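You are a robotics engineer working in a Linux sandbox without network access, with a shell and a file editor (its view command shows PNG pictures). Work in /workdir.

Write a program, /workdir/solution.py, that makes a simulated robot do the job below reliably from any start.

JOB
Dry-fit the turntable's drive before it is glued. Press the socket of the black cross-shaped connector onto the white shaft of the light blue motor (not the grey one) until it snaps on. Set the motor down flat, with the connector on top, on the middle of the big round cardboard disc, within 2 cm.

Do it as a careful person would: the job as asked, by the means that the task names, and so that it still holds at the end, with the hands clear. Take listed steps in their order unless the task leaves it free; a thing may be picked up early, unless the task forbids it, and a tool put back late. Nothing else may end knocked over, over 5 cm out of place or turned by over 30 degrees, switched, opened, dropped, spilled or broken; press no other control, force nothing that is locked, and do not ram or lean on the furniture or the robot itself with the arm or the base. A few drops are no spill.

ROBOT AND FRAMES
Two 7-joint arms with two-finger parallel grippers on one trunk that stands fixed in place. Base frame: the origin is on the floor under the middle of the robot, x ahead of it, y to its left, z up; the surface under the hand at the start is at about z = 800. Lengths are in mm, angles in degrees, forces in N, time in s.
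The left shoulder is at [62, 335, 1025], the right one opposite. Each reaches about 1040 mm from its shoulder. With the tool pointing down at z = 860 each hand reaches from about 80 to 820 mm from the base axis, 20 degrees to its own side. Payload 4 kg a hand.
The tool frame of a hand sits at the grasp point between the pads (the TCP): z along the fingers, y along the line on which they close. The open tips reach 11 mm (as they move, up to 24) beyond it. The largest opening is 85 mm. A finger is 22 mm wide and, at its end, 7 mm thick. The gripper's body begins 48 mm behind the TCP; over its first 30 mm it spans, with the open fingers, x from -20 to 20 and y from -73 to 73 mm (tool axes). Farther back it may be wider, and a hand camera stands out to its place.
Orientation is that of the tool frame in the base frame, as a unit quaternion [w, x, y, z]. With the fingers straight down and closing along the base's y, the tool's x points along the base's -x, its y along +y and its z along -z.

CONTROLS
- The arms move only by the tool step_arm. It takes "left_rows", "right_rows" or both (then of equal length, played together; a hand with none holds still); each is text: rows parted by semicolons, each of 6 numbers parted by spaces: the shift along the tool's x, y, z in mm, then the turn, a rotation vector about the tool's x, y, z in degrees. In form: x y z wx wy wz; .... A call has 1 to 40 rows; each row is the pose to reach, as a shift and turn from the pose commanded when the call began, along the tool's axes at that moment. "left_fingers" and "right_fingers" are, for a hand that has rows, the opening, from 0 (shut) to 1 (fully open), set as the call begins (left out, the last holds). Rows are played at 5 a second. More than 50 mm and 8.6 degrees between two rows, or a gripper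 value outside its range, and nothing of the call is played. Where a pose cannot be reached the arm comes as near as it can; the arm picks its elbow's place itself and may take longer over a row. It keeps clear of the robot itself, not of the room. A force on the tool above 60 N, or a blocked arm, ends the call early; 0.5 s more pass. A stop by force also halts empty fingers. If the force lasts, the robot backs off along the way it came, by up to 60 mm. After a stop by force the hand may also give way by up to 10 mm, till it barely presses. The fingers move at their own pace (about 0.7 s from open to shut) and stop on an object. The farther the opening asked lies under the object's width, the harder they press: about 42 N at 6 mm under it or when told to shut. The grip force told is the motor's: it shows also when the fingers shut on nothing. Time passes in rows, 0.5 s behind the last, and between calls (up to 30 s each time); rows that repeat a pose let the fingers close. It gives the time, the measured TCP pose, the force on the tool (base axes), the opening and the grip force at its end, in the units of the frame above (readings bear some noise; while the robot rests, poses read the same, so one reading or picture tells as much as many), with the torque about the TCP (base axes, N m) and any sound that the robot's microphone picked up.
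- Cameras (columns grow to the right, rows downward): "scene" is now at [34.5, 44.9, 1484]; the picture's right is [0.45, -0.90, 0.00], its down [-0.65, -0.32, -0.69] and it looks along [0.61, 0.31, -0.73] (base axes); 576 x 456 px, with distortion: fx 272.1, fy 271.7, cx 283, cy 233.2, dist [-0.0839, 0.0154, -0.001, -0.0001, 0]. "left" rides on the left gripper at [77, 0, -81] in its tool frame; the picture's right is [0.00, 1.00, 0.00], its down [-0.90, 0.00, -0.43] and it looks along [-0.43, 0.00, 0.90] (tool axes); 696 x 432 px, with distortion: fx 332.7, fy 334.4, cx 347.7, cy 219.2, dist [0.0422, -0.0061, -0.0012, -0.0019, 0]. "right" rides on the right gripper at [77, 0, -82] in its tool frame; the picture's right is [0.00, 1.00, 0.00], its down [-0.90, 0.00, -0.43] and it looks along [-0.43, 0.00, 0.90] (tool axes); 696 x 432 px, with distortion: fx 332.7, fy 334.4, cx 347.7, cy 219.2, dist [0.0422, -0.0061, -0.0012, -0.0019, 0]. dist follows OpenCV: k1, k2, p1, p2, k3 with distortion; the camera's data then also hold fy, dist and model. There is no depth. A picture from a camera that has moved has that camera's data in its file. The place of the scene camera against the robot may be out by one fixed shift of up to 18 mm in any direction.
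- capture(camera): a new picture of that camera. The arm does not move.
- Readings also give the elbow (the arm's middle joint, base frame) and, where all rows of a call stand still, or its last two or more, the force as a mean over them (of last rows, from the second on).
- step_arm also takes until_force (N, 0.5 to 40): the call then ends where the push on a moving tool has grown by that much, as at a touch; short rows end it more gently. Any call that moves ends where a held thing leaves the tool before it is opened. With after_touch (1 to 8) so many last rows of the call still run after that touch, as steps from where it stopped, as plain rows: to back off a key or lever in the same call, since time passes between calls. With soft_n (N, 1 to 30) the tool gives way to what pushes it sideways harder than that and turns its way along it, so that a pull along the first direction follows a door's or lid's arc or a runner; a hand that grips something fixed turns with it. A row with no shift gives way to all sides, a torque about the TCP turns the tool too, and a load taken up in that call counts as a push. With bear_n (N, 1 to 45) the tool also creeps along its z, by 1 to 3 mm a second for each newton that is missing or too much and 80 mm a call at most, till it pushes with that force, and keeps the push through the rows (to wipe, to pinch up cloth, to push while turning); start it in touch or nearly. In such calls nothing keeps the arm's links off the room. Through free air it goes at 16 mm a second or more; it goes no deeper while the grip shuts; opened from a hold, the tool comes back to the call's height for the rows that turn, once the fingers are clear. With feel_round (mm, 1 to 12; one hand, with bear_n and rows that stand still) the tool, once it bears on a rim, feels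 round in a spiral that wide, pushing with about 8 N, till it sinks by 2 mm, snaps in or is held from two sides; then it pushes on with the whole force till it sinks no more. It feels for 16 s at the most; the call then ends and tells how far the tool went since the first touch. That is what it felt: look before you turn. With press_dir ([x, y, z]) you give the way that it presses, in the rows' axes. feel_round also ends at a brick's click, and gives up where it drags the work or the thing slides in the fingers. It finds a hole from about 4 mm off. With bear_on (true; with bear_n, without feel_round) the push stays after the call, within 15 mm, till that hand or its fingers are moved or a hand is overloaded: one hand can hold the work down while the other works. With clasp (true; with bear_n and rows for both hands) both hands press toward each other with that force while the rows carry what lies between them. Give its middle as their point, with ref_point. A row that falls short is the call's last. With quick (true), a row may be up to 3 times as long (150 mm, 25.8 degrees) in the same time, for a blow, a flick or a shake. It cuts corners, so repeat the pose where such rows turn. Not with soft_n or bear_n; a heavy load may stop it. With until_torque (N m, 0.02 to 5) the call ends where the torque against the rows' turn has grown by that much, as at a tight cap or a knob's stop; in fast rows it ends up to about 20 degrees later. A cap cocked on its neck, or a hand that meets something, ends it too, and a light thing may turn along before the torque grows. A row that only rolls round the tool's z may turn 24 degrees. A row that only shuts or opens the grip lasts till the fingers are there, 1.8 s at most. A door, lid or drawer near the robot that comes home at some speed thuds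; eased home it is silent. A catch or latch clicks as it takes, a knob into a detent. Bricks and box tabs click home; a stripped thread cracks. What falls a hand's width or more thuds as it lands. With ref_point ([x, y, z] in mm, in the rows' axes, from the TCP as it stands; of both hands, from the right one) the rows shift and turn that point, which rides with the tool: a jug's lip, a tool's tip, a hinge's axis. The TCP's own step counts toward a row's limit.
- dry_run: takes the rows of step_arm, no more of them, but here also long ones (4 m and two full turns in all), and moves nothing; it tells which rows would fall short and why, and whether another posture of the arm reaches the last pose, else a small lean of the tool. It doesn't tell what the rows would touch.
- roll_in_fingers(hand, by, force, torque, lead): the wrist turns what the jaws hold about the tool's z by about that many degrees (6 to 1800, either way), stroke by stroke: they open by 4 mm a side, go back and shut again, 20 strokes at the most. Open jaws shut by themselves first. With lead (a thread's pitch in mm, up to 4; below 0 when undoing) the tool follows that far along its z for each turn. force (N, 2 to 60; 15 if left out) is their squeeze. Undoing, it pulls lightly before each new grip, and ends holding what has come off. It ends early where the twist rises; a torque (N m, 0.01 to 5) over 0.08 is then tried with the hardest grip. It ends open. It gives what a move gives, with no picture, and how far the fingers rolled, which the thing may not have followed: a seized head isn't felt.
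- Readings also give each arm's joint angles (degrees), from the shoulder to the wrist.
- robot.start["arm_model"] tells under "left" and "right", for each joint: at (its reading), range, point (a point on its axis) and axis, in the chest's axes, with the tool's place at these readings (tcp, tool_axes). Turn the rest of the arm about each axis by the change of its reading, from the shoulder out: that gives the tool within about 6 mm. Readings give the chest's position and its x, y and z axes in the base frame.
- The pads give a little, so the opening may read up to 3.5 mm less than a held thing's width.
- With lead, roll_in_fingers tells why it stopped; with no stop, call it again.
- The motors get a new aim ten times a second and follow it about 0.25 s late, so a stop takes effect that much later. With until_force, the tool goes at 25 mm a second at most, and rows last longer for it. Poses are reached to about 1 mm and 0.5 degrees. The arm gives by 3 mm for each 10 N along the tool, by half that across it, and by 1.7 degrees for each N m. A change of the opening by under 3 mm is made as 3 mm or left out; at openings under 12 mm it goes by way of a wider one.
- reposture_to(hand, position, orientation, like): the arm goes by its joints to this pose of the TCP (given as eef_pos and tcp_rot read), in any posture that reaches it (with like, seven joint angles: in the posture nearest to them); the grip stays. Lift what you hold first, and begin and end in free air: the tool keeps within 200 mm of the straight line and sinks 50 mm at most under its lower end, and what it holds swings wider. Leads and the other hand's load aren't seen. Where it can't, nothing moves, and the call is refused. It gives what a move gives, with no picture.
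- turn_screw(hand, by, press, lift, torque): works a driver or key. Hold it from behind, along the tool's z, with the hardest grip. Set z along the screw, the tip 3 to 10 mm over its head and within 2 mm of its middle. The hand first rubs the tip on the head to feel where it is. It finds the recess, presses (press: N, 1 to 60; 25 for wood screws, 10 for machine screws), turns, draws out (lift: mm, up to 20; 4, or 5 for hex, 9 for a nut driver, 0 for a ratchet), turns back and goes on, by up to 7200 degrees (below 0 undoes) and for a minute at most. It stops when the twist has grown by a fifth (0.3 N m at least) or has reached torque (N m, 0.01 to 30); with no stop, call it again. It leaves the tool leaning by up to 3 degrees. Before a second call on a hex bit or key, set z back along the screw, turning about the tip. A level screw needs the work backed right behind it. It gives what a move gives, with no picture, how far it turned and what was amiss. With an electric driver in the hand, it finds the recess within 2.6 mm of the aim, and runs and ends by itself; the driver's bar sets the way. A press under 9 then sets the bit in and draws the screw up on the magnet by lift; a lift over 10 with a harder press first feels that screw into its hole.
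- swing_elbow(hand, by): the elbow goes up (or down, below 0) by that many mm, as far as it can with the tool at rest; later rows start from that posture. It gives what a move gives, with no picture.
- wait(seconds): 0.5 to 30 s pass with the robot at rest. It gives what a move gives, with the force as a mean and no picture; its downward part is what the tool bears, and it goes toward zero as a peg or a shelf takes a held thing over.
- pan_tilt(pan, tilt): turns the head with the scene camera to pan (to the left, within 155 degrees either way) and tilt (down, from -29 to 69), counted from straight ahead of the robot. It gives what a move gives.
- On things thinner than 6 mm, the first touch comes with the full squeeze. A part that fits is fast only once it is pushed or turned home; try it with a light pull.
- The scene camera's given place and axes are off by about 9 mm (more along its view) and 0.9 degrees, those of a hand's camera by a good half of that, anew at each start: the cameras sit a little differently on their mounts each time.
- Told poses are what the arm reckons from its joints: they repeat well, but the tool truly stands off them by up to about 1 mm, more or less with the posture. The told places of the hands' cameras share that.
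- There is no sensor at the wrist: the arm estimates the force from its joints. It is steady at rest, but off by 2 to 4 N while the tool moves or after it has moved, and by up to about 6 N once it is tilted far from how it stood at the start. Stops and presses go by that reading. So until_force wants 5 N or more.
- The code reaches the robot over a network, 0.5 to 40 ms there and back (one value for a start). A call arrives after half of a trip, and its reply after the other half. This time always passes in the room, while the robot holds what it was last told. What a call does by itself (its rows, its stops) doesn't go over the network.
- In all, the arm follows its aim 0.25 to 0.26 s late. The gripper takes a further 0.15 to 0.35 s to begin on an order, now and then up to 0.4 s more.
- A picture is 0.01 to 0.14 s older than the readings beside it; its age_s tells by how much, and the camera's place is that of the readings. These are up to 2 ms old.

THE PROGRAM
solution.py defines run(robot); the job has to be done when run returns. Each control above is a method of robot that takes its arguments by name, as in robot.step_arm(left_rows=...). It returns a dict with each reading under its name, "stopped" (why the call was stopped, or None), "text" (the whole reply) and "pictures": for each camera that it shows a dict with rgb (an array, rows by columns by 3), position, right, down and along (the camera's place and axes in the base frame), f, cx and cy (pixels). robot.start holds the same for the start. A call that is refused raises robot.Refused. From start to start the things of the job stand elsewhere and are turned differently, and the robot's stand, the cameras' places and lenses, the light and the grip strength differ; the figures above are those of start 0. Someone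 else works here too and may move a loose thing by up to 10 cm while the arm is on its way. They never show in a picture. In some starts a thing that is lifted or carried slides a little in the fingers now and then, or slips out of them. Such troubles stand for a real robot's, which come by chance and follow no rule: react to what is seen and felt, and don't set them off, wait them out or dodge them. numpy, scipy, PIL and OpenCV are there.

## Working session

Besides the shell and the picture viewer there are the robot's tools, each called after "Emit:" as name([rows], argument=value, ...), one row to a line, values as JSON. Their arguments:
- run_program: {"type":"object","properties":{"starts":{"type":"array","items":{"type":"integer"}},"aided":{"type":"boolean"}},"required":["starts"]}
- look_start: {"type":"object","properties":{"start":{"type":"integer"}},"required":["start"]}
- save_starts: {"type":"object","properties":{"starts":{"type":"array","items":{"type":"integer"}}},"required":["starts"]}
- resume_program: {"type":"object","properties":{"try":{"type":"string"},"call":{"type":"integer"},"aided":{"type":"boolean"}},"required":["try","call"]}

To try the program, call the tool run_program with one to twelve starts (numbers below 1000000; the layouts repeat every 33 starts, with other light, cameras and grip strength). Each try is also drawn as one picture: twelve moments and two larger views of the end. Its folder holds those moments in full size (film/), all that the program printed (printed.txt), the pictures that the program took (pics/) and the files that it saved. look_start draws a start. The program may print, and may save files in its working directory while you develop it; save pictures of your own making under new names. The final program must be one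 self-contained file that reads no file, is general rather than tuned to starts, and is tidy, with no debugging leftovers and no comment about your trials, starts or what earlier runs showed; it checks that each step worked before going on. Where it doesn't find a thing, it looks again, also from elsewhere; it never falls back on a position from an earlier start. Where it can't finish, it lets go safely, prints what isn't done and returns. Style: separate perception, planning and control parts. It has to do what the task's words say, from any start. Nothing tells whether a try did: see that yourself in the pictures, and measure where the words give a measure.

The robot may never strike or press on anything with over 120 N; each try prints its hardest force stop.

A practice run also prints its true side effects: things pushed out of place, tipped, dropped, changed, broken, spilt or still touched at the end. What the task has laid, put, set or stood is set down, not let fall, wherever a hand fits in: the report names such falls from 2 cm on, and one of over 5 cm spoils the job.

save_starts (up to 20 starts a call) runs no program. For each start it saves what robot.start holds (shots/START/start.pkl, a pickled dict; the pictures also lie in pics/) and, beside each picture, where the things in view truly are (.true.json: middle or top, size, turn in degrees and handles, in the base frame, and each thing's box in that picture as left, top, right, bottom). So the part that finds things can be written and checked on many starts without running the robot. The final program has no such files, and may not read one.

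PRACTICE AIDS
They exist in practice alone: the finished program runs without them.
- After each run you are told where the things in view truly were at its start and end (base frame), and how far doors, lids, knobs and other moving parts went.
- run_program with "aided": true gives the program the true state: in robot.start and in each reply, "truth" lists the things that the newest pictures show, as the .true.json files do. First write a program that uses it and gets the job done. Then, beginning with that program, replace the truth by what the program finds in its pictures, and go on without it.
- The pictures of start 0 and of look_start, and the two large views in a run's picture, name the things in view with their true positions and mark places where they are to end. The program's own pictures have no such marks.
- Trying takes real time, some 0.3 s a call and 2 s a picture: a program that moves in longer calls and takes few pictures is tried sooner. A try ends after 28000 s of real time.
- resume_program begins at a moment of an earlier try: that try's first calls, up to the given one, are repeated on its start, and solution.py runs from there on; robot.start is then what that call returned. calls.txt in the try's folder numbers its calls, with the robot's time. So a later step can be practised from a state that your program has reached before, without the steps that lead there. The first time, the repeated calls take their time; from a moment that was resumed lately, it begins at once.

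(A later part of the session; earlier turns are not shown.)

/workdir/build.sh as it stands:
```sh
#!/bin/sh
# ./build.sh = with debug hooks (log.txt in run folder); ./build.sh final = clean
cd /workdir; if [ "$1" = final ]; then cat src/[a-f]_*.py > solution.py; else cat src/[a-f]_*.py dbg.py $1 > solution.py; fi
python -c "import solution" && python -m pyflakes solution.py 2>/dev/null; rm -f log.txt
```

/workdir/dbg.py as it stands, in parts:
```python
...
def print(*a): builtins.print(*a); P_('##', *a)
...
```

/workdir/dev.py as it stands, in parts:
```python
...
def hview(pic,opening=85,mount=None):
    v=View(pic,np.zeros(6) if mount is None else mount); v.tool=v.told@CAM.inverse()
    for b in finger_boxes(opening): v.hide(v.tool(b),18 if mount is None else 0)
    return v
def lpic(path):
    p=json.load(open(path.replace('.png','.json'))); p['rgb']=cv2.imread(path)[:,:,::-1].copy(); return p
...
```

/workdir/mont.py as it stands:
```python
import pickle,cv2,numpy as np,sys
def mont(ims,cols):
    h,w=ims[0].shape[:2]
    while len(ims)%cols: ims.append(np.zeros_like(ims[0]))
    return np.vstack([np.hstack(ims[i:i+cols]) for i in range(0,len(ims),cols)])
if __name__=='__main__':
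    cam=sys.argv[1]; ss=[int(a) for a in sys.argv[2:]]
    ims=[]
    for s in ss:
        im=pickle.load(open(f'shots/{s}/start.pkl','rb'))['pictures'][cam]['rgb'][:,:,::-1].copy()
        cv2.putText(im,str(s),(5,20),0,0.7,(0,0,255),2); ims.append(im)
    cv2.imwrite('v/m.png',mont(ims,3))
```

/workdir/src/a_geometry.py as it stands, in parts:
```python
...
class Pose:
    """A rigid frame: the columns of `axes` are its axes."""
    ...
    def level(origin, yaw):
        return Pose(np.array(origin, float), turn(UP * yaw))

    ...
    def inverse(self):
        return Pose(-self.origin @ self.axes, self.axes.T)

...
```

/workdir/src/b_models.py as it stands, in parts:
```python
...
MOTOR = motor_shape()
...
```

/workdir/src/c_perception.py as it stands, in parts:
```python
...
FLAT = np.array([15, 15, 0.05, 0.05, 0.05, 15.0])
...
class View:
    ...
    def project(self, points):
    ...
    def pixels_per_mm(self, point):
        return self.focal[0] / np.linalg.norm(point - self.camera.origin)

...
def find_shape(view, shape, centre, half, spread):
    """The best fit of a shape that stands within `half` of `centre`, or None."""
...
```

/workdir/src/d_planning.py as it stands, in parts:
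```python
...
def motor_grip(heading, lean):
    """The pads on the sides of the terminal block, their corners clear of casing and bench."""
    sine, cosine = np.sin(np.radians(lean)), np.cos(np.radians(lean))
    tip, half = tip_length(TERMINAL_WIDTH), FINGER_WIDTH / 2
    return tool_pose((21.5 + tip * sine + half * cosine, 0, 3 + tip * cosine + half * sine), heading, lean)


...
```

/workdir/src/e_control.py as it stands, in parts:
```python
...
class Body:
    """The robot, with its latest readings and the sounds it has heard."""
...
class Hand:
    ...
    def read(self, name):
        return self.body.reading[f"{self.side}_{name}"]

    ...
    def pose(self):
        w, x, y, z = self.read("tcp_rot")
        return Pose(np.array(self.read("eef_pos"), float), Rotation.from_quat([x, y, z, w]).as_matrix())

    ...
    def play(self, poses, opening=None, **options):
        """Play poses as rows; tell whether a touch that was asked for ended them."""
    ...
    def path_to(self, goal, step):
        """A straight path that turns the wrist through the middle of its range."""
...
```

```bash
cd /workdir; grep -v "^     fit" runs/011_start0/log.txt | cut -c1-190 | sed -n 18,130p
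```

```text
  pic 16 left
  FIND connector [599.  -44.9 800. ] -> ('[594.  -46.4 801.3] yaw -89.5 tilt 0.2', 'q1.00 s1.00', None, '')
    17 L t34.7 [601.  -42.3 874.9] h-125 l0.3 F [0.3, 0.0, -0.6] op 85.3 j7 85.2   
  pic 18 left
  FIND connector [599.  -44.9 800. ] -> ('[599.1 -49.  801.7] yaw -89.5 tilt 0.5', 'q0.98 s1.00', None, '')
    19 L t37.9 [596.1 -42.2 875.3] h-35 l0.1 F [0.4, 0.4, -0.6] op 85.3 j7 2.3   
  pic 20 left
  FIND connector [599.  -44.9 800. ] -> ('[594.1 -46.8 801.8] yaw -89.6 tilt 0.5', 'q0.97 s1.00', None, '')
    21 L t41.2 [596.6 -48.2 875.4] h55 l0.1 F [-0.1, 0.3, 0.3] op 85.3 j7 -81.3   
  pic 22 left
  FIND connector [599.  -44.9 800. ] -> ('[591.5 -52.1 801.3] yaw -89.6 tilt 0.4', 'q0.96 s1.00', None, '')
  MOUNT [1.45, -3.79, -0.13, -0.03, 0.24, 0.02] [595.4 -50.4 800.1] yaw -89.4 tilt 0.0 0.27
    23 L t44.7 [595.  -50.6 872.3] h-43 l0.3 F [0.1, 1.3, -1.4] op 85.3 j7 8.5   
  pic 24 left
  FIND connector [595.4 -50.4 800.1] -> ('[595.3 -50.2 800. ] yaw -89.5 tilt 0.2', 'q0.99 s1.00', None, '')
    25 L t45.8 [595.3 -49.5 866.6] h-43 l0.3 F [0.1, -0.9, -0.4] op 51.3 j7 8.6   
    26 L t48.6 [595.4 -50.5 825.8] h-43 l0.3 F [1.1, 0.4, 0.3] op 51.3 j7 8.6 U  
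    27 L t50.0 [595.6 -50.2 826.8] h-43 l0.3 F [0.8, 0.2, 1.1] op 33.6 j7 8.8   
    28 L t51.0 [595.5 -50.2 844.4] h-43 l0.3 F [0.4, 1.4, -0.7] op 33.6 j7 8.7   
  PICKED 33.6
    29 L t54.1 [544.2 244.8 843.9] h-43 l0.3 F [0.0, -0.1, -0.3] op 33.6 j7 34.5   
    30 L t55.3 [544.5 244.5 869.6] h-43 l0.3 F [-0.4, 1.2, 0.4] op 33.6 j7 34.3   
    31 L t58.6 [511.7 318.2 870.1] h56 l0.1 F [-0.4, -0.3, -0.3] op 33.6 j7 -38.9   
  pic 32 left
  FIND motor [526.8 350.1 800. ] -> ('[530.1 348.5 800. ] yaw 8.9 tilt 0.0', 'q0.83 s1.00', None, 'blue 0.43')
  SIGHT [530.1 348.5 800. ] yaw 8.9 tilt 0.0 moved [ 3.3 -1.6  0. ] held [-0.  -0.2 30.7] change [ 0.   0.5 -3.9] yaw 0.4 tilt 0.5
    33 L t59.9 [516.  346.3 872.4] h56 l0.0 F [0.6, 0.1, 0.3] op 33.6 j7 -35.6   
    34 L t60.8 [516.  346.3 868.3] h56 l0.0 F [0.5, 0.2, -0.3] op 33.6 j7 -35.4   
    35 L t61.5 [516.3 346.4 867.3] h56 l0.0 F [0.1, 0.0, -0.2] op 33.6 j7 -35.3   
    36 L t62.2 [516.2 346.4 866.3] h56 l0.0 F [-0.5, -0.1, 0.6] op 33.6 j7 -35.3   
    37 L t62.9 [516.8 346.4 865.7] h56 l0.1 F [-0.5, -0.1, 2.8] op 33.6 j7 -35.2   
    38 L t63.6 [516.8 346.3 865.7] h56 l0.1 F [-2.0, -0.2, 6.0] op 33.6 j7 -35.2   
    39 L t64.3 [516.9 346.3 864.6] h56 l0.1 F [-1.5, -0.2, 7.2] op 33.6 j7 -35.2   
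    40 L t65.0 [516.8 346.1 864.2] h56 l0.1 F [-2.7, -0.4, 9.3] op 33.6 j7 -35.1   
    41 L t65.7 [516.8 346.1 863.7] h56 l0.1 F [-3.0, -0.5, 11.6] op 33.6 j7 -35.1   
    42 L t66.4 [516.8 346.3 862.3] h56 l0.1 F [-3.5, -0.3, 12.2] op 33.6 j7 -35.0   
    43 L t67.1 [516.8 346.3 862.3] h56 l0.1 F [-4.3, -0.3, 14.7] op 33.6 j7 -35.0   
    44 L t67.8 [516.8 346.3 861.9] h56 l0.3 F [-3.8, -0.3, 17.4] op 33.6 j7 -34.9   
  PUSH 15: 17.7 N, 7.2 over floor []
    45 L t68.7 [516.8 346.3 861.9] h56 l0.3 F [1.3, -0.3, 2.5] op 33.6 j7 -35.1   
    46 L t70.0 [516.4 346.3 861.2] h55 l0.3 F [-0.3, 0.1, 0.0] op 51.6 j7 -34.6   
    47 L t71.1 [515.9 346.3 885.5] h55 l0.3 F [0.0, 0.4, -0.5] op 51.6 j7 -35.9   
ADVANCE
    48 L t73.2 [548.8 350.3 924.7] h2 l0.2 F [1.2, 0.6, -0.8] op 85.3 j7 8.5   
  pic 49 left
  FIND motor [526.8 350.1 800. ] -> ('[530.4 348.  799.9] yaw 8.9 tilt 0.7', 'q1.00 s0.65', '[-15.   -0.1  30. ] yaw -0.3 tilt 0.7', 'blue 0.32')
    50 L t74.6 [516.7 346.2 884.7] h9 l0.1 F [0.1, -0.4, 0.0] op 85.3 j7 2.8   
  pic 51 left
  FIND motor [530.4 348.  800. ] -> ('[530.3 348.1 799.8] yaw 8.8 tilt 0.2', 'q1.00 s0.66', '[-14.4  -0.   30.8] yaw -0.1 tilt 0.3', 'blue 0.35')
    52 L t76.5 [516.7 346.1 884.5] h9 l0.0 F [0.2, -0.4, 0.0] op 0.0 j7 2.8   
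    53 L t77.4 [516.3 346.2 876. ] h9 l0.1 F [-0.4, 0.3, 0.2] op 0.0 j7 3.0   
    54 L t78.1 [516.8 346.1 874.6] h9 l0.0 F [-0.7, 0.1, 0.7] op 0.0 j7 3.1   
    55 L t78.8 [516.9 346.2 872.5] h9 l0.0 F [0.1, -0.2, 1.1] op 0.0 j7 3.2   
    56 L t79.5 [516.8 346.3 870.4] h9 l0.1 F [0.5, -1.4, 0.4] op 0.0 j7 3.2   
    57 L t80.2 [517.1 346.4 869.2] h9 l0.0 F [0.3, -0.5, 2.3] op 0.0 j7 3.3   
    58 L t81.0 [517.1 346.4 869.1] h9 l0.1 F [-1.0, -0.5, 6.4] op 0.0 j7 3.3   
    59 L t81.7 [517.1 346.4 869.1] h9 l0.1 F [-2.3, -0.6, 11.0] op 0.0 j7 3.3   
    60 L t82.3 [517.1 346.4 869.1] h9 l0.1 F [-2.7, -0.6, 12.5] op 0.0 j7 3.3   
    61 L t83.0 [517.  346.4 869. ] h9 l0.3 F [-2.0, -0.6, 15.9] op 0.0 j7 3.4   
    62 L t83.8 [517.2 346.3 868.9] h9 l0.2 F [-4.7, -0.7, 20.0] op 0.0 j7 3.4   
    63 L t84.5 [517.2 346.3 868.6] h9 l0.4 F [-4.3, -0.8, 23.2] op 0.0 j7 3.4   
    64 L t85.2 [517.1 346.2 867.8] h9 l0.4 F [-4.9, -0.7, 26.1] op 0.0 j7 3.5   
    65 L t85.9 [517.1 346.2 867.7] h9 l0.4 F [-5.8, -0.8, 29.0] op 0.0 j7 3.5   
    66 L t86.6 [517.1 346.2 863.3] h9 l0.4 F [-5.3, -1.0, 25.1] op 0.0 j7 3.6   {'heard': 'snap'}
  PUSH 52: 24.9 N, 3.9 over floor ['snap']
    67 L t87.7 [517.  346.3 863.7] h9 l0.2 F [1.1, -0.9, 3.2] op 0.0 j7 3.4   
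    68 L t88.8 [516.3 346.1 885.4] h9 l0.0 F [-0.2, 0.4, -0.1] op 0.0 j7 2.7   
ADVANCE
    69 L t90.9 [ 400.4  500.1 1050.1] h26 l0.3 F [-1.0, -0.4, 0.4] op 85.3 j7 6.6   
  pic 72 scene
  DISC [array([859.5,  58.7, 804. ])]
    73 L t96.8 [ 807.6   76.6 1071.1] h-19 l29.7 F [1.1, 0.5, -0.5] op 85.3 j7 2.6   
  pic 74 left
  DISC [array([848.9,  50.1, 804. ])]
    75 L t99.9 [552.3 348.7 924.8] h2 l0.2 F [1.4, 1.7, 0.0] op 85.3 j7 7.9   
  pic 76 left
  FIND motor [530.4 348.  800. ] -> ('[530.5 348.  800.2] yaw 8.8 tilt 0.7', 'q1.00 s0.60', '[-14.1  -0.1  25.7] yaw -0.2 tilt 1.1', 'blue 0.28')
    77 L t102.8 [ 797.3   68.3 1072.1] h-20 l29.6 F [-0.4, 0.9, 0.6] op 85.3 j7 3.1   
  pic 78 left
  DISC [array([849. ,  50.5, 804. ])]
    79 L t106.6 [ 399.8  500.1 1049. ] h26 l0.3 F [-0.2, -0.4, -0.5] op 85.3 j7 6.9   
  pic 82 scene
  PICK motor left h0 l0 goal [528.7 131.7 800. ] yaw -135.0 tilt 0.0
    83 L t111.0 [563.2 352.6 871.3] h9 l0.3 F [-0.2, -0.2, 0.2] op 85.3 j7 4.4   
  pic 84 left
  FIND motor [530.5 348.  800. ] -> ('[530.2 347.6 799.7] yaw 9.0 tilt 0.3', 'q1.00 s0.66', '[-14.1  -0.   25.9] yaw -0.4 tilt 0.7', 'blue 0.30')
    85 L t112.6 [562.4 352.7 867.2] h9 l0.2 F [0.1, -0.2, 0.5] op 51.3 j7 4.6   
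    86 L t115.3 [562.4 353.  825.9] h9 l0.1 F [0.4, 0.5, 1.0] op 51.3 j7 5.6 U  
    87 L t117.1 [562.4 353.  826.1] h9 l0.2 F [0.3, 0.4, 1.0] op 26.7 j7 5.6   
    88 L t118.2 [562.6 352.6 844.2] h9 l0.2 F [0.0, 0.6, -1.5] op 26.7 j7 5.1   
  PICKED 26.7
    89 L t120.5 [534.7 233.2 844.1] h-61 l0.4 F [1.0, -0.4, 0.1] op 0.0 j7 47.7  stopped in row 10 (left hand): the held thing left the tool; the commanded pose is now the measured one 
## Looking again, because the left hand was stopped: stopped in row 10 (left hand): the held thing left the tool; the commanded pose is now the measured one.
    90 L t121.8 [534.3 232.9 885.2] h-61 l0.3 F [0.4, -0.1, -0.6] op 0.0 j7 47.9   
    91 L t123.3 [534.3 232.9 885. ] h-61 l0.3 F [0.4, -0.1, -0.5] op 51.3 j7 47.9   
    92 L t124.2 [534.3 232.9 885. ] h-61 l0.3 F [0.4, -0.1, -0.5] op 51.3 j7 47.9   
ADVANCE
    93 L t126.9 [ 797.4   68.7 1072. ] h-20 l29.9 F [0.1, 0.7, -0.3] op 85.3 j7 3.0   
  pic 94 left
  DISC [array([849.3,  50.2, 804. ])]
    95 L t129.5 [539.9 258.4 924.7] h-9 l0.4 F [-0.7, 0.0, -0.9] op 85.3 j7 5.5   
  pic 96 left
  FIND motor [519.3 261.9 800. ] -> ('[518.3 292.8 800.3] yaw -38.8 tilt 0.3', 'q1.00 s0.62', '[-14.    0.1  25.7] yaw 0.0 tilt 0.7', 'blue 0.32')
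    97 L t132.4 [ 797.4   68.2 1072.6] h-20 l30.1 F [-0.3, 0.5, -0.8] op 85.3 j7 2.6   
  pic 98 left
  DISC [array([848.8,  50.4, 804. ])]
    99 L t136.1 [ 399.6  499.5 1050.9] h26 l0.2 F [0.1, 0.1, -0.4] op 85.3 j7 5.5   
  pic 102 scene
  PICK motor left h-180 l0 goal [518.5 186.7 800. ] yaw 162.0 tilt 0.0
    103 L t141.9 [543.4 272.7 872.5] h141 l0.1 F [0.7, -0.5, -0.2] op 85.3 j7 -124.1   
  pic 104 left
  FIND motor [518.3 292.8 800. ] -> ('[518.  293.3 800.6] yaw -38.8 tilt 0.4', 'q0.90 s0.57', '[-13.7   0.3  26.1] yaw -0.1 tilt 2.1', 'blue 0.40')
    105 L t143.6 [543.4 273.  867.4] h141 l0.2 F [0.0, -0.3, 0.9] op 51.3 j7 -123.7   
```

```bash
cd /workdir && grep -E "MOUNT|PICK|SIGHT|PUSH|##" runs/011_start3/log.txt runs/011_start10/log.txt runs/011_start0/log.txt -h | cut -c1-200
```

```text
  PICK connector right h137 l0 goal [524.   42.9 836. ] yaw -166.6 tilt 0.0
  MOUNT [2.71, 1.49, 3.69, 0.05, -0.01, 0.03] [ 545.1 -150.4  800. ] yaw -90.3 tilt 0.1 0.31
  PICKED 29.4
  SIGHT [514.3  39.6 800. ] yaw -167.0 tilt 0.0 moved [ 3.9 -0.2  0. ] held [-0.3  0.2 26.1] change [ 0.2 -0.   0.1] yaw 0.5 tilt 0.9
  PUSH 15: 16.6 N, 11.9 over floor []
  SIGHT [514.1  39.7 800. ] yaw -167.4 tilt 0.0 moved [-0.1  0.1  0. ] held [-0.2 -0.1 25.8] change [-0.2 -0.1  0.2] yaw -0.4 tilt 0.5
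  PUSH 15: 15.4 N, 11.9 over floor []
  SIGHT [514.9  39.8 800. ] yaw -167.5 tilt 0.0 moved [0.8 0.1 0. ] held [-0.3  0.  25.9] change [ 0.2 -0.  -0.1] yaw 0.1 tilt 0.3
  PUSH 15: 17.5 N, 11.6 over floor []
  SIGHT [515.6  39.7 800. ] yaw -167.9 tilt 0.0 moved [ 0.7 -0.3  0. ] held [-0.4  0.2 26. ] change [ 0.1  0.1 -0.1] yaw -0.0 tilt 0.2
  PUSH 15: 17.6 N, 11.4 over floor []
  SIGHT [515.8  38.5 800. ] yaw -169.6 tilt 0.0 moved [ 0.3 -1.6  0. ] held [-0.3  0.1 26. ] change [-0.1 -0.   0. ] yaw -0.0 tilt 0.2
  PUSH 15: 17.1 N, 11.5 over floor []
## Looking again, because the socket did not go onto the shaft.
  PICK connector right h137 l0 goal [531.   41.8 836. ] yaw -170.5 tilt 0.0
  PICKED 29.4
  SIGHT [516.6  38.3 800. ] yaw -170.3 tilt 0.0 moved [-0.6 -1.2  0. ] held [-0.2  0.1 25.8] change [-0.1 -0.1  0.4] yaw 0.3 tilt 0.0
  PUSH 15: 16.6 N, 8.3 over floor []
  PUSH 52: 25.7 N, 4.0 over floor ['snap']
  PICK motor right h-180 l20 goal [799.2 -49.9 804. ] yaw -178.9 tilt 0.0
  PICKED 26.9
## Done: the connector is snapped on and the motor stands on the disc's middle.
  PICK connector right h137 l0 goal [474.9  28.1 836. ] yaw -59.2 tilt 0.0
  MOUNT [1.42, -3.34, 6.21, -0.04, -0.08, 0.01] [ 545.7 -150.4  800.1] yaw -89.9 tilt 0.1 0.31
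  PICKED 29.6
  SIGHT [487.4  17.8 800. ] yaw -60.1 tilt 0.0 moved [5.5 1.9 0. ] held [ 0.5 -0.4 25.3] change [-1.3 -0.2  0.5] yaw -0.7 tilt 3.5
  PUSH 15: 15.5 N, 8.3 over floor []
  MOUNT [-2.01, -2.73, -2.29, 0.15, -0.33, -0.02] [487.3  16.9 800. ] yaw -59.2 tilt 0.1 0.38
  PUSH 52: 14.9 N, 3.5 over floor ['snap']
  PICK motor right h-180 l20 goal [799.2 -50.  804. ] yaw -138.9 tilt 0.0
  PICKED 26.9
## Done: the connector is snapped on and the motor stands on the disc's middle.
  PICK connector left h47 l0 goal [513. 348. 836.] yaw 8.8 tilt 0.0
  MOUNT [1.45, -3.79, -0.13, -0.03, 0.24, 0.02] [595.4 -50.4 800.1] yaw -89.4 tilt 0.0 0.27
  PICKED 33.6
  SIGHT [530.1 348.5 800. ] yaw 8.9 tilt 0.0 moved [ 3.3 -1.6  0. ] held [-0.  -0.2 30.7] change [ 0.   0.5 -3.9] yaw 0.4 tilt 0.5
  PUSH 15: 17.7 N, 7.2 over floor []
  PUSH 52: 24.9 N, 3.9 over floor ['snap']
  PICK motor left h0 l0 goal [528.7 131.7 800. ] yaw -135.0 tilt 0.0
  PICKED 26.7
## Looking again, because the left hand was stopped: stopped in row 10 (left hand): the held thing left the tool; the commanded pose is now the measured one.
  PICK motor left h-180 l0 goal [518.5 186.7 800. ] yaw 162.0 tilt 0.0
  PICKED 26.7
## Looking again, because the left hand was stopped: stopped in row 21 (left hand): the held thing left the tool; the commanded pose is now the measured one.
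  PICK motor left h-180 l30 goal [849.1  50.5 804. ] yaw 160.1 tilt 0.0
  PICKED 26.7
## Looking again, because the left hand was stopped: stopped in row 6 (left hand): the held thing left the tool; the commanded pose is now the measured one.
  PICK motor left h-180 l30 goal [848.7  50.4 804. ] yaw 160.1 tilt 0.0
  PICKED 26.7
## Looking again, because the left hand was stopped: stopped in row 6 (left hand): the held thing left the tool; the commanded pose is now the measured one.
  PICK motor left h-180 l30 goal [850.7  49.4 804. ] yaw 160.1 tilt 0.0
  PICKED 26.7
## Done: the connector is snapped on and the motor stands on the disc's middle.
```

```bash
cd /workdir && grep -v "^     fit" runs/011_start0/log.txt | cut -c1-170 | sed -n 131,230p | grep -vE "^  pic|DISC|ADVANCE"
```

```text
    106 L t146.3 [542.9 273.  826.2] h141 l0.2 F [0.3, 0.6, 0.7] op 51.3 j7 -121.4 U  
    107 L t147.6 [543.1 272.9 826.3] h141 l0.2 F [0.6, 0.5, 0.8] op 26.7 j7 -121.5   
    108 L t148.7 [543.2 273.3 844.5] h141 l0.2 F [0.3, -0.8, -1.7] op 26.7 j7 -122.4   
  PICKED 26.7
    109 L t153.6 [487.  196.8 844.6] h-18 l0.2 F [0.0, 0.9, 0.3] op 0.0 j7 -2.8  stopped in row 21 (left hand): the held thing left the tool; the commanded pose is now th
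## Looking again, because the left hand was stopped: stopped in row 21 (left hand): the held thing left the tool; the commanded pose is now the measured one.
    110 L t154.9 [487.  196.7 885. ] h-18 l0.3 F [1.0, 0.5, 0.6] op 0.0 j7 -2.4   
    111 L t156.4 [487.  196.7 884.9] h-18 l0.2 F [1.0, 0.5, 0.6] op 51.6 j7 -2.4   
    112 L t157.3 [487.  196.7 884.9] h-18 l0.3 F [1.0, 0.5, 0.6] op 51.6 j7 -2.4   
    113 L t160.0 [ 796.4   69.3 1073.2] h-20 l30.0 F [-0.1, 0.1, 0.4] op 85.3 j7 -0.9   
    115 L t162.3 [538.6 179.9 925. ] h-18 l0.3 F [-0.1, 0.4, -0.2] op 85.3 j7 -1.5   
  FIND motor [517.9 186.7 800. ] -> ('[525.5 190.5 800.8] yaw 168.2 tilt 1.1', 'q0.93 s0.46', '[-12.6   0.3  25.7] yaw -0.8 tilt 0.7', 'blue 0.21')
  PICK motor left h-180 l30 goal [849.1  50.5 804. ] yaw 160.1 tilt 0.0
    117 L t164.5 [483.5 199.4 874.3] h-12 l30.1 F [0.2, 0.9, 0.1] op 85.3 j7 -18.0   
  FIND motor [525.5 190.5 800. ] -> ('[524.6 191.  800.9] yaw 167.6 tilt 0.1', 'q0.91 s0.63', '[-13.8   0.1  26. ] yaw -0.2 tilt 0.3', 'blue 0.49')
    119 L t166.2 [483.1 200.1 870.3] h-12 l30.1 F [0.4, 0.2, 0.1] op 51.3 j7 -17.7   
    120 L t168.9 [483.1 199.8 829.1] h-12 l30.1 F [0.1, 0.4, 0.5] op 51.3 j7 -17.4 U  
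    121 L t170.7 [482.9 199.8 829. ] h-12 l30.1 F [-0.1, 0.3, 0.6] op 26.7 j7 -17.4   
    122 L t171.8 [482.9 200.  846.8] h-12 l30.0 F [0.2, 1.5, -1.0] op 26.7 j7 -17.3   
  PICKED 26.7
    123 L t173.3 [597.7 152.8 847.7] h-15 l29.9 F [-0.3, 0.6, -0.6] op 7.2 j7 -16.1  stopped in row 6 (left hand): the held thing left the tool; the commanded pose is now
## Looking again, because the left hand was stopped: stopped in row 6 (left hand): the held thing left the tool; the commanded pose is now the measured one.
    124 L t174.6 [597.8 153.1 885.3] h-15 l30.3 F [-1.0, 1.4, -1.8] op 7.2 j7 -15.2   
    125 L t175.9 [597.8 153.  884.9] h-15 l30.3 F [-1.1, 1.4, -0.7] op 51.6 j7 -15.2   
    126 L t176.8 [597.8 153.  884.9] h-15 l30.1 F [-1.1, 1.4, -0.7] op 51.6 j7 -15.2   
    127 L t179.2 [ 798.    69.1 1072. ] h-20 l29.6 F [0.3, 0.9, 0.3] op 85.3 j7 -1.8   
    129 L t181.1 [659.5 134.1 924.5] h-19 l0.2 F [0.0, 0.3, -0.4] op 85.3 j7 -2.3   
  FIND motor [639.  141.7 800. ] -> ('[638.7 129.4 800.9] yaw 159.9 tilt 1.3', 'q0.94 s0.43', '[-13.1   0.1  26.7] yaw 0.5 tilt 1.2', 'blue 0.16')
  PICK motor left h-180 l30 goal [848.7  50.4 804. ] yaw 160.1 tilt 0.0
    131 L t183.4 [598.2 143.8 874.7] h-20 l29.8 F [0.3, 0.8, 0.5] op 85.3 j7 -11.6   
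  FIND motor [638.7 129.4 800. ] -> ('[637.9 129.2 800.9] yaw 160.4 tilt 0.2', 'q1.00 s0.64', '[-13.8   0.1  26.6] yaw -0.1 tilt 0.8', 'blue 0.37')
    133 L t184.6 [597.6 143.2 869.9] h-20 l30.1 F [0.8, 0.8, 0.8] op 51.3 j7 -11.9   
    134 L t187.3 [598.2 143.  828.8] h-19 l30.0 F [-0.4, 0.1, -0.9] op 51.3 j7 -12.9 U  
    135 L t189.1 [598.2 143.3 828.7] h-19 l30.0 F [-0.3, -0.2, -0.4] op 26.7 j7 -12.9   
    136 L t190.2 [597.8 143.9 847.1] h-19 l30.0 F [0.2, 0.3, -0.4] op 26.7 j7 -12.5   
  PICKED 26.7
    137 L t192.2 [711.2 101.3 852.8] h-19 l29.9 F [-0.7, 0.7, 0.9] op 18.3 j7 -10.0  stopped in row 6 (left hand): the held thing left the tool; the commanded pose is now
## Looking again, because the left hand was stopped: stopped in row 6 (left hand): the held thing left the tool; the commanded pose is now the measured one.
    138 L t193.3 [711.4 101.4 874.9] h-19 l30.0 F [-0.2, 0.9, -0.5] op 18.3 j7 -9.4   
    139 L t195.0 [597.2 143.4 874.6] h-19 l30.0 F [0.0, 1.2, -1.1] op 18.3 j7 -11.5   
    140 L t197.3 [598.5 142.8 848.8] h-19 l30.0 F [1.3, 1.2, 0.9] op 18.3 j7 -11.9 U stopped in row 9 (left hand): the force on the tool changed by as much as was asked; 
    141 L t198.7 [597.5 142.7 849. ] h-19 l30.0 F [1.1, 1.3, 0.0] op 51.6 j7 -12.0   
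    142 L t199.9 [597.4 144.  885.2] h-19 l30.0 F [0.4, 1.7, 0.7] op 51.6 j7 -11.0   
    143 L t202.3 [ 796.1   68.4 1072.1] h-20 l30.0 F [0.1, -0.3, -0.7] op 85.3 j7 -2.7   
    145 L t203.8 [751.   87.3 926.8] h-20 l10.4 F [-0.5, 0.8, -1.2] op 85.3 j7 -1.6   
  FIND motor [751.5  87.1 800. ] -> None
    147 L t207.7 [ 400.   500.4 1050.8] h26 l0.2 F [0.2, -0.4, 0.1] op 85.3 j7 2.5   
  CAND motor [array([622., 150., 800.])]
    151 L t213.0 [642.6 143.7 924.5] h-18 l0.2 F [-0.4, -0.1, -0.7] op 85.3 j7 -4.1   
  FIND motor [622. 150. 800.] -> ('[612.1 139.5 800.5] yaw 159.0 tilt 1.4', 'q0.92 s0.42', '[-13.    0.3  27.5] yaw 1.2 tilt 0.8', 'blue 0.22')
  PICK motor left h-180 l30 goal [850.7  49.4 804. ] yaw 160.1 tilt 0.0
    153 L t215.3 [572.2 155.9 874.6] h-21 l30.0 F [0.0, 1.6, 1.2] op 85.3 j7 -12.1   
  FIND motor [612.1 139.5 800. ] -> ('[611.3 139.6 800.8] yaw 159.6 tilt 0.1', 'q0.91 s0.64', '[-13.9   0.1  25.7] yaw -0.3 tilt 0.9', 'blue 0.38')
    155 L t216.4 [570.9 154.4 869.8] h-20 l29.9 F [0.3, 3.0, 0.7] op 51.3 j7 -12.9   
    156 L t219.1 [571.3 154.3 828.6] h-21 l29.9 F [-0.4, 0.4, 0.5] op 51.3 j7 -13.3 U  
    157 L t220.6 [571.2 154.2 828.8] h-21 l29.9 F [-0.5, 0.2, 0.6] op 26.7 j7 -13.3   
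    158 L t221.7 [570.8 154.8 847.8] h-20 l29.8 F [-0.5, 0.4, -0.5] op 26.7 j7 -13.1   
  PICKED 26.7
    159 L t224.6 [810.4  63.8 850.6] h-20 l30.0 F [-0.1, 1.0, -1.8] op 26.7 j7 -6.9   
    160 L t226.6 [810.7  63.8 832.9] h-20 l30.5 F [0.0, 0.9, 0.5] op 26.7 j7 -7.2 U stopped in row 7 (left hand): the force on the tool changed by as much as was asked; t
    161 L t227.7 [810.6  63.7 833. ] h-20 l29.9 F [-0.3, 1.1, -0.5] op 51.3 j7 -6.9   
    162 L t229.2 [810.9  64.  885.3] h-20 l29.9 F [0.4, 1.9, -0.1] op 51.3 j7 -6.0   
    163 L t230.9 [ 799.7   67.2 1072.4] h-20 l29.8 F [0.6, 0.8, -0.3] op 85.3 j7 -2.7   
    165 L t232.6 [810.   64.5 918.8] h-20 l29.8 F [-0.5, 0.4, -0.1] op 85.3 j7 -5.1   
  FIND motor [850.6  49.2 800. ] -> ('[851.2  48.8 805. ] yaw 160.3 tilt 0.3', 'q0.86 s0.62', '[-14.1  -0.1  25.1] yaw 0.0 tilt 0.5', 'blue 0.26')
    167 L t236.8 [ 400.   499.7 1052. ] h26 l0.1 F [0.3, 0.0, 0.2] op 85.3 j7 1.8   
## Done: the connector is snapped on and the motor stands on the disc's middle.
```

View /workdir/runs/011_start0/film.png

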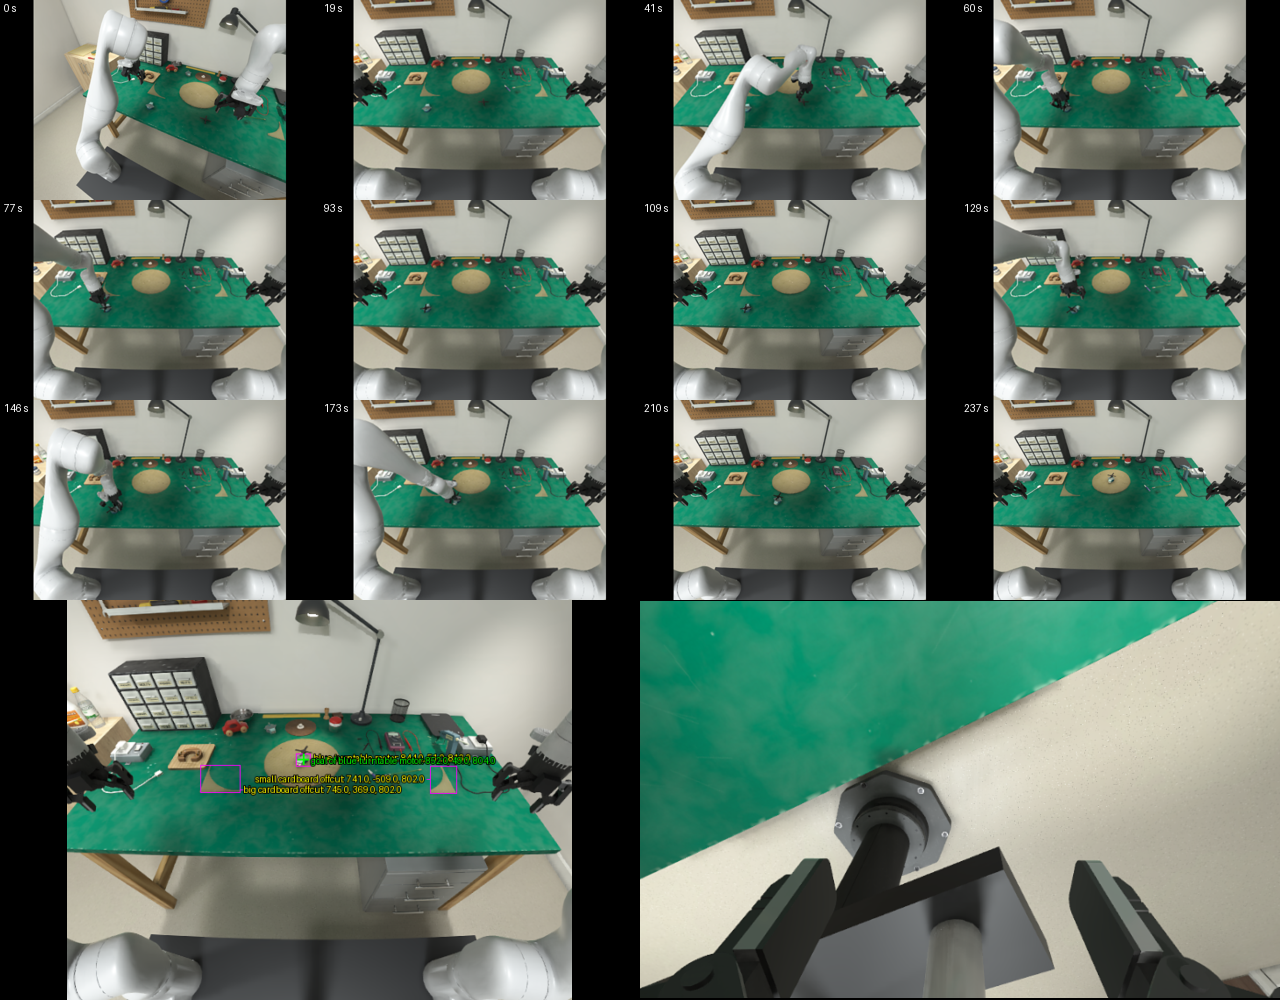

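```bash
cd /workdir && sed -n 84,92p runs/011_start0/calls.txt | cut -c1-150; cat > q1.py <<'EOF'
def tr(reply,key='blue t'):
    return [(t['centre'],t.get('yaw'),t.get('tilt')) for t in reply.get('truth',[]) if key in t['name']]
def run(robot):
    body=Body(robot); h=body.hands['left']
    goal=Pose.level([528.7,131.7,818],-135)@motor_grip(0,0)
    P=h.path_to(goal,25)
    for i in range(0,len(P),2):
        r=robot.capture(camera='left'); T=tr(r)
        print(i,h.opening,T and (h.pose.inverse()(T[0][0]),T[0]),h.read('force'),h.read('ft_torque'),h.read('grip_force'))
        try: h.play(P[i:i+2])
        except Setback as e: print(e); break
    r=robot.capture(camera='left'); print(tr(r))
EOF
./build.sh q1.py
```

```text
84 111.0 s capture
85 112.6 s step_arm
86 115.3 s step_arm
87 117.1 s step_arm
88 118.2 s step_arm
89 120.5 s step_arm
90 121.8 s step_arm
91 123.3 s step_arm
92 124.2 s step_arm
```

Emit:
resume_program(try="011_start0", call=88, aided=true)

```text
start 0: the program ran to its end; ended at 121 s after 9 calls; force stops 0; side effects: connector is still touched; picture: runs/012_start0/film.png
truly, at the start (base frame, mm): blue motor shaft middle [516.0, 346.0, 830.0], turned to 0.0 degrees (shut 0.0, open 360.0); blue turntable motor middle [538.0, 349.0, 812.0], turned 8.0 degrees; cardboard disc middle top [850.0, 50.0, 804.0], turned -90.0 degrees; big cardboard offcut middle [745.0, 369.0, 802.0], turned -88.0 degrees; black cross connector middle [596.0, -48.0, 807.0], turned -90.0 degrees; right turn button middle [862.0, 509.0, 835.0], turned to -0.0 degrees (shut 0.0, open 90.0); motor lead connector middle [765.0, 666.0, 805.0], turned -32.0 degrees; left turn button middle [862.0, 591.0, 835.0], turned to 0.0 degrees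 (shut 0.0, open 90.0); super glue tube middle [749.0, -248.0, 805.0], turned 118.0 degrees; plywood display base middle [880.0, 550.0, 816.0], turned 180.0 degrees; super glue tube cap middle [776.0, -234.0, 806.0], turned 118.0 degrees
truly, at the end (base frame, mm): blue turntable motor middle [526.0, 285.0, 812.0], turned -39.0 degrees; cardboard disc middle top [850.0, 50.0, 804.0], turned -90.0 degrees; black cross connector middle [508.0, 300.0, 833.0], turned -39.0 degrees; big cardboard offcut middle [745.0, 369.0, 802.0], turned -88.0 degrees; cardboard disc middle [849.0, 50.0, 804.0], turned -90.0 degrees; small cardboard offcut middle [741.0, -509.0, 802.0], turned 1.0 degrees; plywood display base middle [880.0, 550.0, 816.0], turned 180.0 degrees
truly, parts that move: blue motor shaft turns from 0 (shut) to 360 (open) degrees: 0 at the start, 0 to 0 on the way, -0 at the end; right turn button turns from 0 (shut) to 90 (open) degrees: -0 at the start, -0 to -0 on the way, -0 at the end; left turn button turns from 0 (shut) to 90 (open) degrees: 0 at the start, 0 to 0 on the way, 0 at the end; dial turns from 0 (shut) to 355 (open) degrees: 0 at the start, 0 to 0 on the way, 0 at the end
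0 26.7 (array([-24.9,  -0. ,  13.1]), ([538.0, 349.0, 831.0], 8.0, 0)) [0.0, 0.6, -1.5] [-0.26, 0.24, 0.02] 41.9
2 26.7 (array([-25.1,  -0.4,  13.2]), ([531.0, 331.0, 831.0], -6.0, 0)) [-0.3, -0.1, -0.7] [0.05, -0.06, 0.12] 41.3
4 26.7 (array([-25.2,  -0.1,  13.1]), ([527.0, 311.0, 831.0], -22.0, 0)) [-1.1, 0.8, -1.0] [-0.04, -0.06, 0.13] 41.4
6 26.4 (array([-22.1,   0.1,  32.2]), ([527.0, 289.0, 812.0], -35.0, 0)) [1.4, 2.0, -0.4] [-0.23, 0.34, 0.0] 0.1
the left hand was stopped: stopped in row 1 (left hand): the held thing left the tool; the commanded pose is now the measured one
[([526.0, 285.0, 812.0], -39.0, 0)]
```

```bash
cd /workdir; awk '/SIGHT/{n++} n>=1 && n<=6' runs/011_start3/log.txt | grep -v "^     fit" | awk '/SIGHT/{k=0} {k++} k<=9 || /PUSH|FIND/' | cut -c1-140 | head -75; grep -B4 SIGHT runs/011_start3/log.txt | grep pic
```

```text
  SIGHT [514.3  39.6 800. ] yaw -167.0 tilt 0.0 moved [ 3.9 -0.2  0. ] held [-0.3  0.2 26.1] change [ 0.2 -0.   0.1] yaw 0.5 tilt 0.9
    32 R t54.6 [528.2  42.  868.5] h-31 l0.6 F [-1.6, 0.5, 0.5] op 29.4 j7 -77.8   
    33 R t55.5 [528.3  42.  864.3] h-31 l0.6 F [-1.5, 0.3, 0.9] op 29.4 j7 -77.9   
    34 R t56.2 [528.   42.  863.4] h-31 l0.7 F [-1.2, 0.1, 0.9] op 29.4 j7 -77.9   
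    35 R t57.0 [528.4  42.2 862. ] h-31 l0.7 F [-1.0, 0.4, 3.4] op 29.4 j7 -77.9   
    36 R t57.7 [528.4  42.2 862. ] h-31 l0.7 F [-1.4, -0.1, 5.2] op 29.4 j7 -77.9   
    37 R t58.4 [528.4  42.2 862. ] h-31 l0.7 F [-2.2, -1.1, 8.2] op 29.4 j7 -77.9   
    38 R t59.2 [528.4  42.2 862. ] h-31 l0.7 F [-2.7, -1.2, 9.9] op 29.4 j7 -77.9   
    39 R t59.9 [528.4  42.2 862. ] h-31 l0.9 F [-3.4, -2.1, 12.6] op 29.4 j7 -77.8   
  PUSH 15: 16.6 N, 11.9 over floor []
  FIND motor [514.3  39.6 800. ] -> ('[514.1  39.7 800. ] yaw -167.4 tilt 0.0', 'q0.82 s1.00', None, 'blue 0.36')
  SIGHT [514.1  39.7 800. ] yaw -167.4 tilt 0.0 moved [-0.1  0.1  0. ] held [-0.2 -0.1 25.8] change [-0.2 -0.1  0.2] yaw -0.4 tilt 0.5
    45 R t66.1 [528.1  41.6 867.3] h-31 l0.7 F [-0.7, -0.2, 0.7] op 29.4 j7 -78.1   
    46 R t67.1 [527.9  43.1 864.5] h-31 l0.5 F [0.1, -1.0, 0.4] op 29.4 j7 -78.3   
    47 R t67.8 [527.9  42.2 862.2] h-31 l0.5 F [-0.5, 0.0, 0.6] op 29.4 j7 -78.3   
    48 R t68.5 [528.2  42.8 861.9] h-31 l0.5 F [-0.5, -1.0, 1.6] op 29.4 j7 -78.4   
    49 R t69.3 [528.1  42.9 861.9] h-31 l0.5 F [-1.1, -1.5, 3.8] op 29.4 j7 -78.3   
    50 R t70.0 [528.1  42.9 861.9] h-31 l0.5 F [-2.0, -2.2, 6.8] op 29.4 j7 -78.3   
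    51 R t70.7 [528.1  42.9 861.8] h-31 l0.6 F [-2.3, -2.6, 8.5] op 29.4 j7 -78.3   
    52 R t71.5 [528.1  43.  861.8] h-31 l0.6 F [-3.3, -3.4, 11.3] op 29.4 j7 -78.3   
  PUSH 15: 15.4 N, 11.9 over floor []
  FIND motor [514.1  39.7 800. ] -> ('[514.9  39.8 800. ] yaw -167.5 tilt 0.0', 'q0.83 s1.00', None, 'blue 0.38')
  SIGHT [514.9  39.8 800. ] yaw -167.5 tilt 0.0 moved [0.8 0.1 0. ] held [-0.3  0.  25.9] change [ 0.2 -0.  -0.1] yaw 0.1 tilt 0.3
    58 R t77.6 [529.2  43.  868. ] h-31 l0.2 F [-0.5, -0.9, 0.0] op 29.4 j7 -77.9   
    59 R t78.5 [528.8  42.7 863.8] h-31 l0.2 F [0.4, -0.9, 0.4] op 29.4 j7 -78.0   
    60 R t79.2 [528.7  42.9 863. ] h-31 l0.2 F [0.3, -1.1, 0.5] op 29.4 j7 -78.0   
    61 R t80.0 [528.8  43.  862. ] h-31 l0.1 F [0.1, -1.2, 2.3] op 29.4 j7 -78.0   
    62 R t80.7 [528.7  43.1 861.8] h-31 l0.1 F [-0.5, -1.5, 4.3] op 29.4 j7 -78.0   
    63 R t81.4 [528.6  43.1 861.7] h-31 l0.1 F [-1.3, -2.5, 8.0] op 29.4 j7 -78.0   
    64 R t82.2 [528.6  43.1 861.7] h-31 l0.1 F [-1.7, -2.8, 9.1] op 29.4 j7 -78.0   
    65 R t82.9 [528.6  43.1 861.6] h-31 l0.1 F [-2.1, -3.1, 10.4] op 29.4 j7 -78.0   
  PUSH 15: 17.5 N, 11.6 over floor []
  FIND motor [514.9  39.8 800. ] -> ('[515.6  39.7 800. ] yaw -167.9 tilt 0.0', 'q0.82 s1.00', None, 'blue 0.38')
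  SIGHT [515.6  39.7 800. ] yaw -167.9 tilt 0.0 moved [ 0.7 -0.3  0. ] held [-0.4  0.2 26. ] change [ 0.1  0.1 -0.1] yaw -0.0 tilt 0.2
    72 R t90.0 [529.7  43.1 867.9] h-31 l0.4 F [-0.3, 0.5, 0.1] op 29.4 j7 -78.8   
    73 R t90.9 [529.4  42.9 864.1] h-31 l0.4 F [-0.7, 1.2, 0.1] op 29.4 j7 -78.8   
    74 R t91.6 [529.5  42.7 862.9] h-31 l0.4 F [-0.7, 0.9, 0.1] op 29.4 j7 -78.8   
    75 R t92.3 [529.8  42.9 861.8] h-31 l0.5 F [-0.5, 1.5, 2.3] op 29.4 j7 -78.9   
    76 R t93.1 [529.7  42.9 861.6] h-31 l0.4 F [-1.2, 0.8, 4.2] op 29.4 j7 -78.9   
    77 R t93.8 [529.6  42.9 861.5] h-31 l0.5 F [-1.7, 0.7, 5.8] op 29.4 j7 -78.9   
    78 R t94.5 [529.6  42.9 861.5] h-31 l0.5 F [-2.4, -0.3, 8.8] op 29.4 j7 -78.9   
    79 R t95.3 [529.5  42.9 861.4] h-31 l0.5 F [-2.9, -0.7, 10.4] op 29.4 j7 -78.9   
  PUSH 15: 17.6 N, 11.4 over floor []
  FIND motor [515.6  39.7 800. ] -> ('[515.8  38.5 800. ] yaw -169.6 tilt 0.0', 'q0.82 s1.00', None, 'blue 0.38')
  SIGHT [515.8  38.5 800. ] yaw -169.6 tilt 0.0 moved [ 0.3 -1.6  0. ] held [-0.3  0.1 26. ] change [-0.1 -0.   0. ] yaw -0.0 tilt 0.2
    86 R t102.3 [530.2  40.9 867.7] h-33 l0.1 F [-0.8, -0.2, 0.9] op 29.4 j7 -79.0   
    87 R t103.3 [530.   41.1 864.1] h-33 l0.1 F [-0.2, 0.2, 1.4] op 29.4 j7 -79.1   
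    88 R t104.0 [530.   41.  863.3] h-33 l0.1 F [-0.2, 0.0, 1.4] op 29.4 j7 -79.1   
    89 R t104.8 [530.1  41.1 861.9] h-33 l0.2 F [-0.1, 0.4, 3.3] op 29.4 j7 -79.1   
    90 R t105.5 [530.1  41.1 861.9] h-33 l0.1 F [-1.1, -0.2, 5.5] op 29.4 j7 -79.9   
    91 R t106.2 [530.1  41.1 861.9] h-33 l0.2 F [-2.0, -1.0, 8.7] op 29.4 j7 -79.9   
    92 R t106.9 [529.8  41.3 861.5] h-33 l0.2 F [-2.2, -1.0, 9.2] op 29.4 j7 -79.9   
    93 R t107.7 [529.8  41.3 861.5] h-33 l0.2 F [-2.6, -1.5, 11.4] op 29.4 j7 -79.9   
  PUSH 15: 17.1 N, 11.5 over floor []
  FIND motor [510.3  39.7 800. ] -> ('[517.2  39.5 802. ] yaw -170.5 tilt 0.9', 'q0.88 s1.00', None, 'blue 0.28')
  FIND connector [ 547.  -146.7  800. ] -> ('[ 546.4 -150.2  800.6] yaw -89.7 tilt 0.4', 'q1.00 s1.00', None, '')
  FIND connector [ 546.4 -150.2  800. ] -> ('[ 546.1 -150.5  799.9] yaw -89.6 tilt 0.1', 'q0.98 s1.00', None, '')
  FIND motor [517.2  39.5 800. ] -> ('[516.6  38.3 800. ] yaw -170.3 tilt 0.0', 'q0.81 s1.00', None, 'blue 0.40')
  SIGHT [516.6  38.3 800. ] yaw -170.3 tilt 0.0 moved [-0.6 -1.2  0. ] held [-0.2  0.1 25.8] change [-0.1 -0.1  0.4] yaw 0.3 tilt 0.0
    118 R t142.9 [531.1  40.5 867.5] h-34 l0.2 F [-0.6, 0.3, 0.2] op 29.4 j7 -79.6   
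    119 R t143.8 [531.   40.4 864. ] h-34 l0.2 F [-0.5, 0.0, 1.0] op 29.4 j7 -79.6   
    120 R t144.6 [531.   40.2 863. ] h-34 l0.2 F [-0.6, -0.2, 0.8] op 29.4 j7 -79.6   
    121 R t145.3 [531.2  40.4 862.2] h-34 l0.2 F [-0.7, -0.6, 2.9] op 29.4 j7 -79.6   
    122 R t146.0 [531.2  40.4 862.2] h-34 l0.2 F [-1.2, -1.0, 4.8] op 29.4 j7 -79.6   
    123 R t146.8 [531.1  40.4 862.1] h-34 l0.2 F [-2.0, -1.7, 7.8] op 29.4 j7 -79.6   
    124 R t147.5 [531.1  40.4 862.1] h-34 l0.2 F [-2.4, -2.0, 9.1] op 29.4 j7 -79.6   
    125 R t148.2 [531.   40.5 862. ] h-34 l0.2 F [-3.2, -2.7, 12.0] op 29.4 j7 -79.7   
  PUSH 15: 16.6 N, 8.3 over floor []
  FIND motor [517.2  39.5 800. ] -> ('[517.8  39.3 803.1] yaw -170.2 tilt 1.4', 'q0.83 s0.36', '[-11.6   0.9  29.7] yaw 0.6 tilt 0.6', 'blue
  FIND motor [517.8  39.3 800. ] -> ('[517.7  38.6 801.3] yaw -169.0 tilt 0.6', 'q0.91 s0.35', '[-12.1   1.   30.5] yaw -1.0 tilt 0.6', 'blu
  PUSH 52: 25.7 N, 4.0 over floor ['snap']
  FIND motor [517.8  39.3 800. ] -> None
  FIND motor [502.  46. 800.] -> ('[517.8  39.4 802.3] yaw -170.5 tilt 1.1', 'q0.86 s0.44', '[-12.5   0.5  25.8] yaw 0.6 tilt 0.4', 'blue 0.
  FIND motor [517.8  39.4 800. ] -> ('[517.3  38.4 801. ] yaw -170.0 tilt 0.3', 'q0.89 s0.59', '[-13.9   0.1  25.7] yaw -0.3 tilt 0.5', 'blu
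  FIND motor [799.5 -50.9 800. ] -> ('[799.7 -49.7 804.3] yaw -178.6 tilt 0.6', 'q0.87 s0.56', '[-13.7   0.1  24.8] yaw -0.3 tilt 0.5', 'blu
  pic 31 right
  pic 44 right
  pic 57 right
  pic 71 right
  pic 85 right
  pic 117 right
```

```bash
cd /workdir && cat >> dev.py <<'EOF'

import re
def mounts(run):
    M={}; side=None
    for l in open(f'runs/{run}/log.txt'):
        if l.startswith('  pic'): side=l.split()[2]
        if 'MOUNT' in l: M[side]=np.array(eval(re.search(r'\[.*?\]',l).group()))
    return M
def rview(run,n,opening=85):
    f=glob.glob(f'runs/{run}/pics/{n:03d}_*.png')[0]; side=f.split('_')[-1][:-4]
    return hview(lpic(f),opening,mounts(run).get(side))
def crop(v,c3,half,size,pts=(),gamma=0.8):
    c=v.project(c3); k=size/(2*half*v.pixels_per_mm(c3)); M=np.array([[k,0,size/2-k*c[0]],[0,k,size/2-k*c[1]]])
    im=np.clip(cv2.warpAffine(255*(v.rgb[:,:,::-1]/255)**gamma,M,(size,size),flags=cv2.INTER_CUBIC),0,255).astype(np.uint8)
    for P,col in pts:
        for p in (v.project(P) if np.shape(P)[-1]==3 else P): cv2.circle(im,tuple(np.round(M@[*p,1]).astype(int)),1,col,-1)
    return im
DTOP=np.array([[min(3*np.cos(a),2.0)-14,3*np.sin(a),36] for a in np.radians(range(0,360,15))])
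EOF
cat > t6.py <<'EOF'
from dev import *
ims=[]
for run,n,c in (('011_start3',31,(514,40)),('011_start3',117,(516,38)),('011_start10',31,(487,17)),('011_start0',32,(530,348))):
    if run=='011_start10': n=int(re.findall(r'pic (\d+)',open(f'runs/{run}/log.txt').read().split('SIGHT')[0])[-1])
    v=rview(run,n,30); s=find_shape(v,MOTOR,np.array([*c,800.]),20,FLAT)
    ims.append(crop(v,s.pose([5,0,20]),42,600,[(s.pose(MOTOR.points),(0,0,255)),(s.pixels,(0,255,255)),(s.pose(DTOP),(255,0,0))]))
cv2.imwrite('v/m.png',mont(ims,2))
EOF
python t6.py
```

```text
Traceback (most recent call last):
  File "/workdir/t6.py", line 5, in <module>
    v=rview(run,n,30); s=find_shape(v,MOTOR,np.array([*c,800.]),20,FLAT)
  File "/workdir/dev.py", line 36, in rview
    f=glob.glob(f'runs/{run}/pics/{n:03d}_*.png')[0]; side=f.split('_')[-1][:-4]
      ~~~~~~~~~~~~~~~~~~~~~~~~~~~~~~~~~~~~~~~~~~~^^^
IndexError: list index out of range
```

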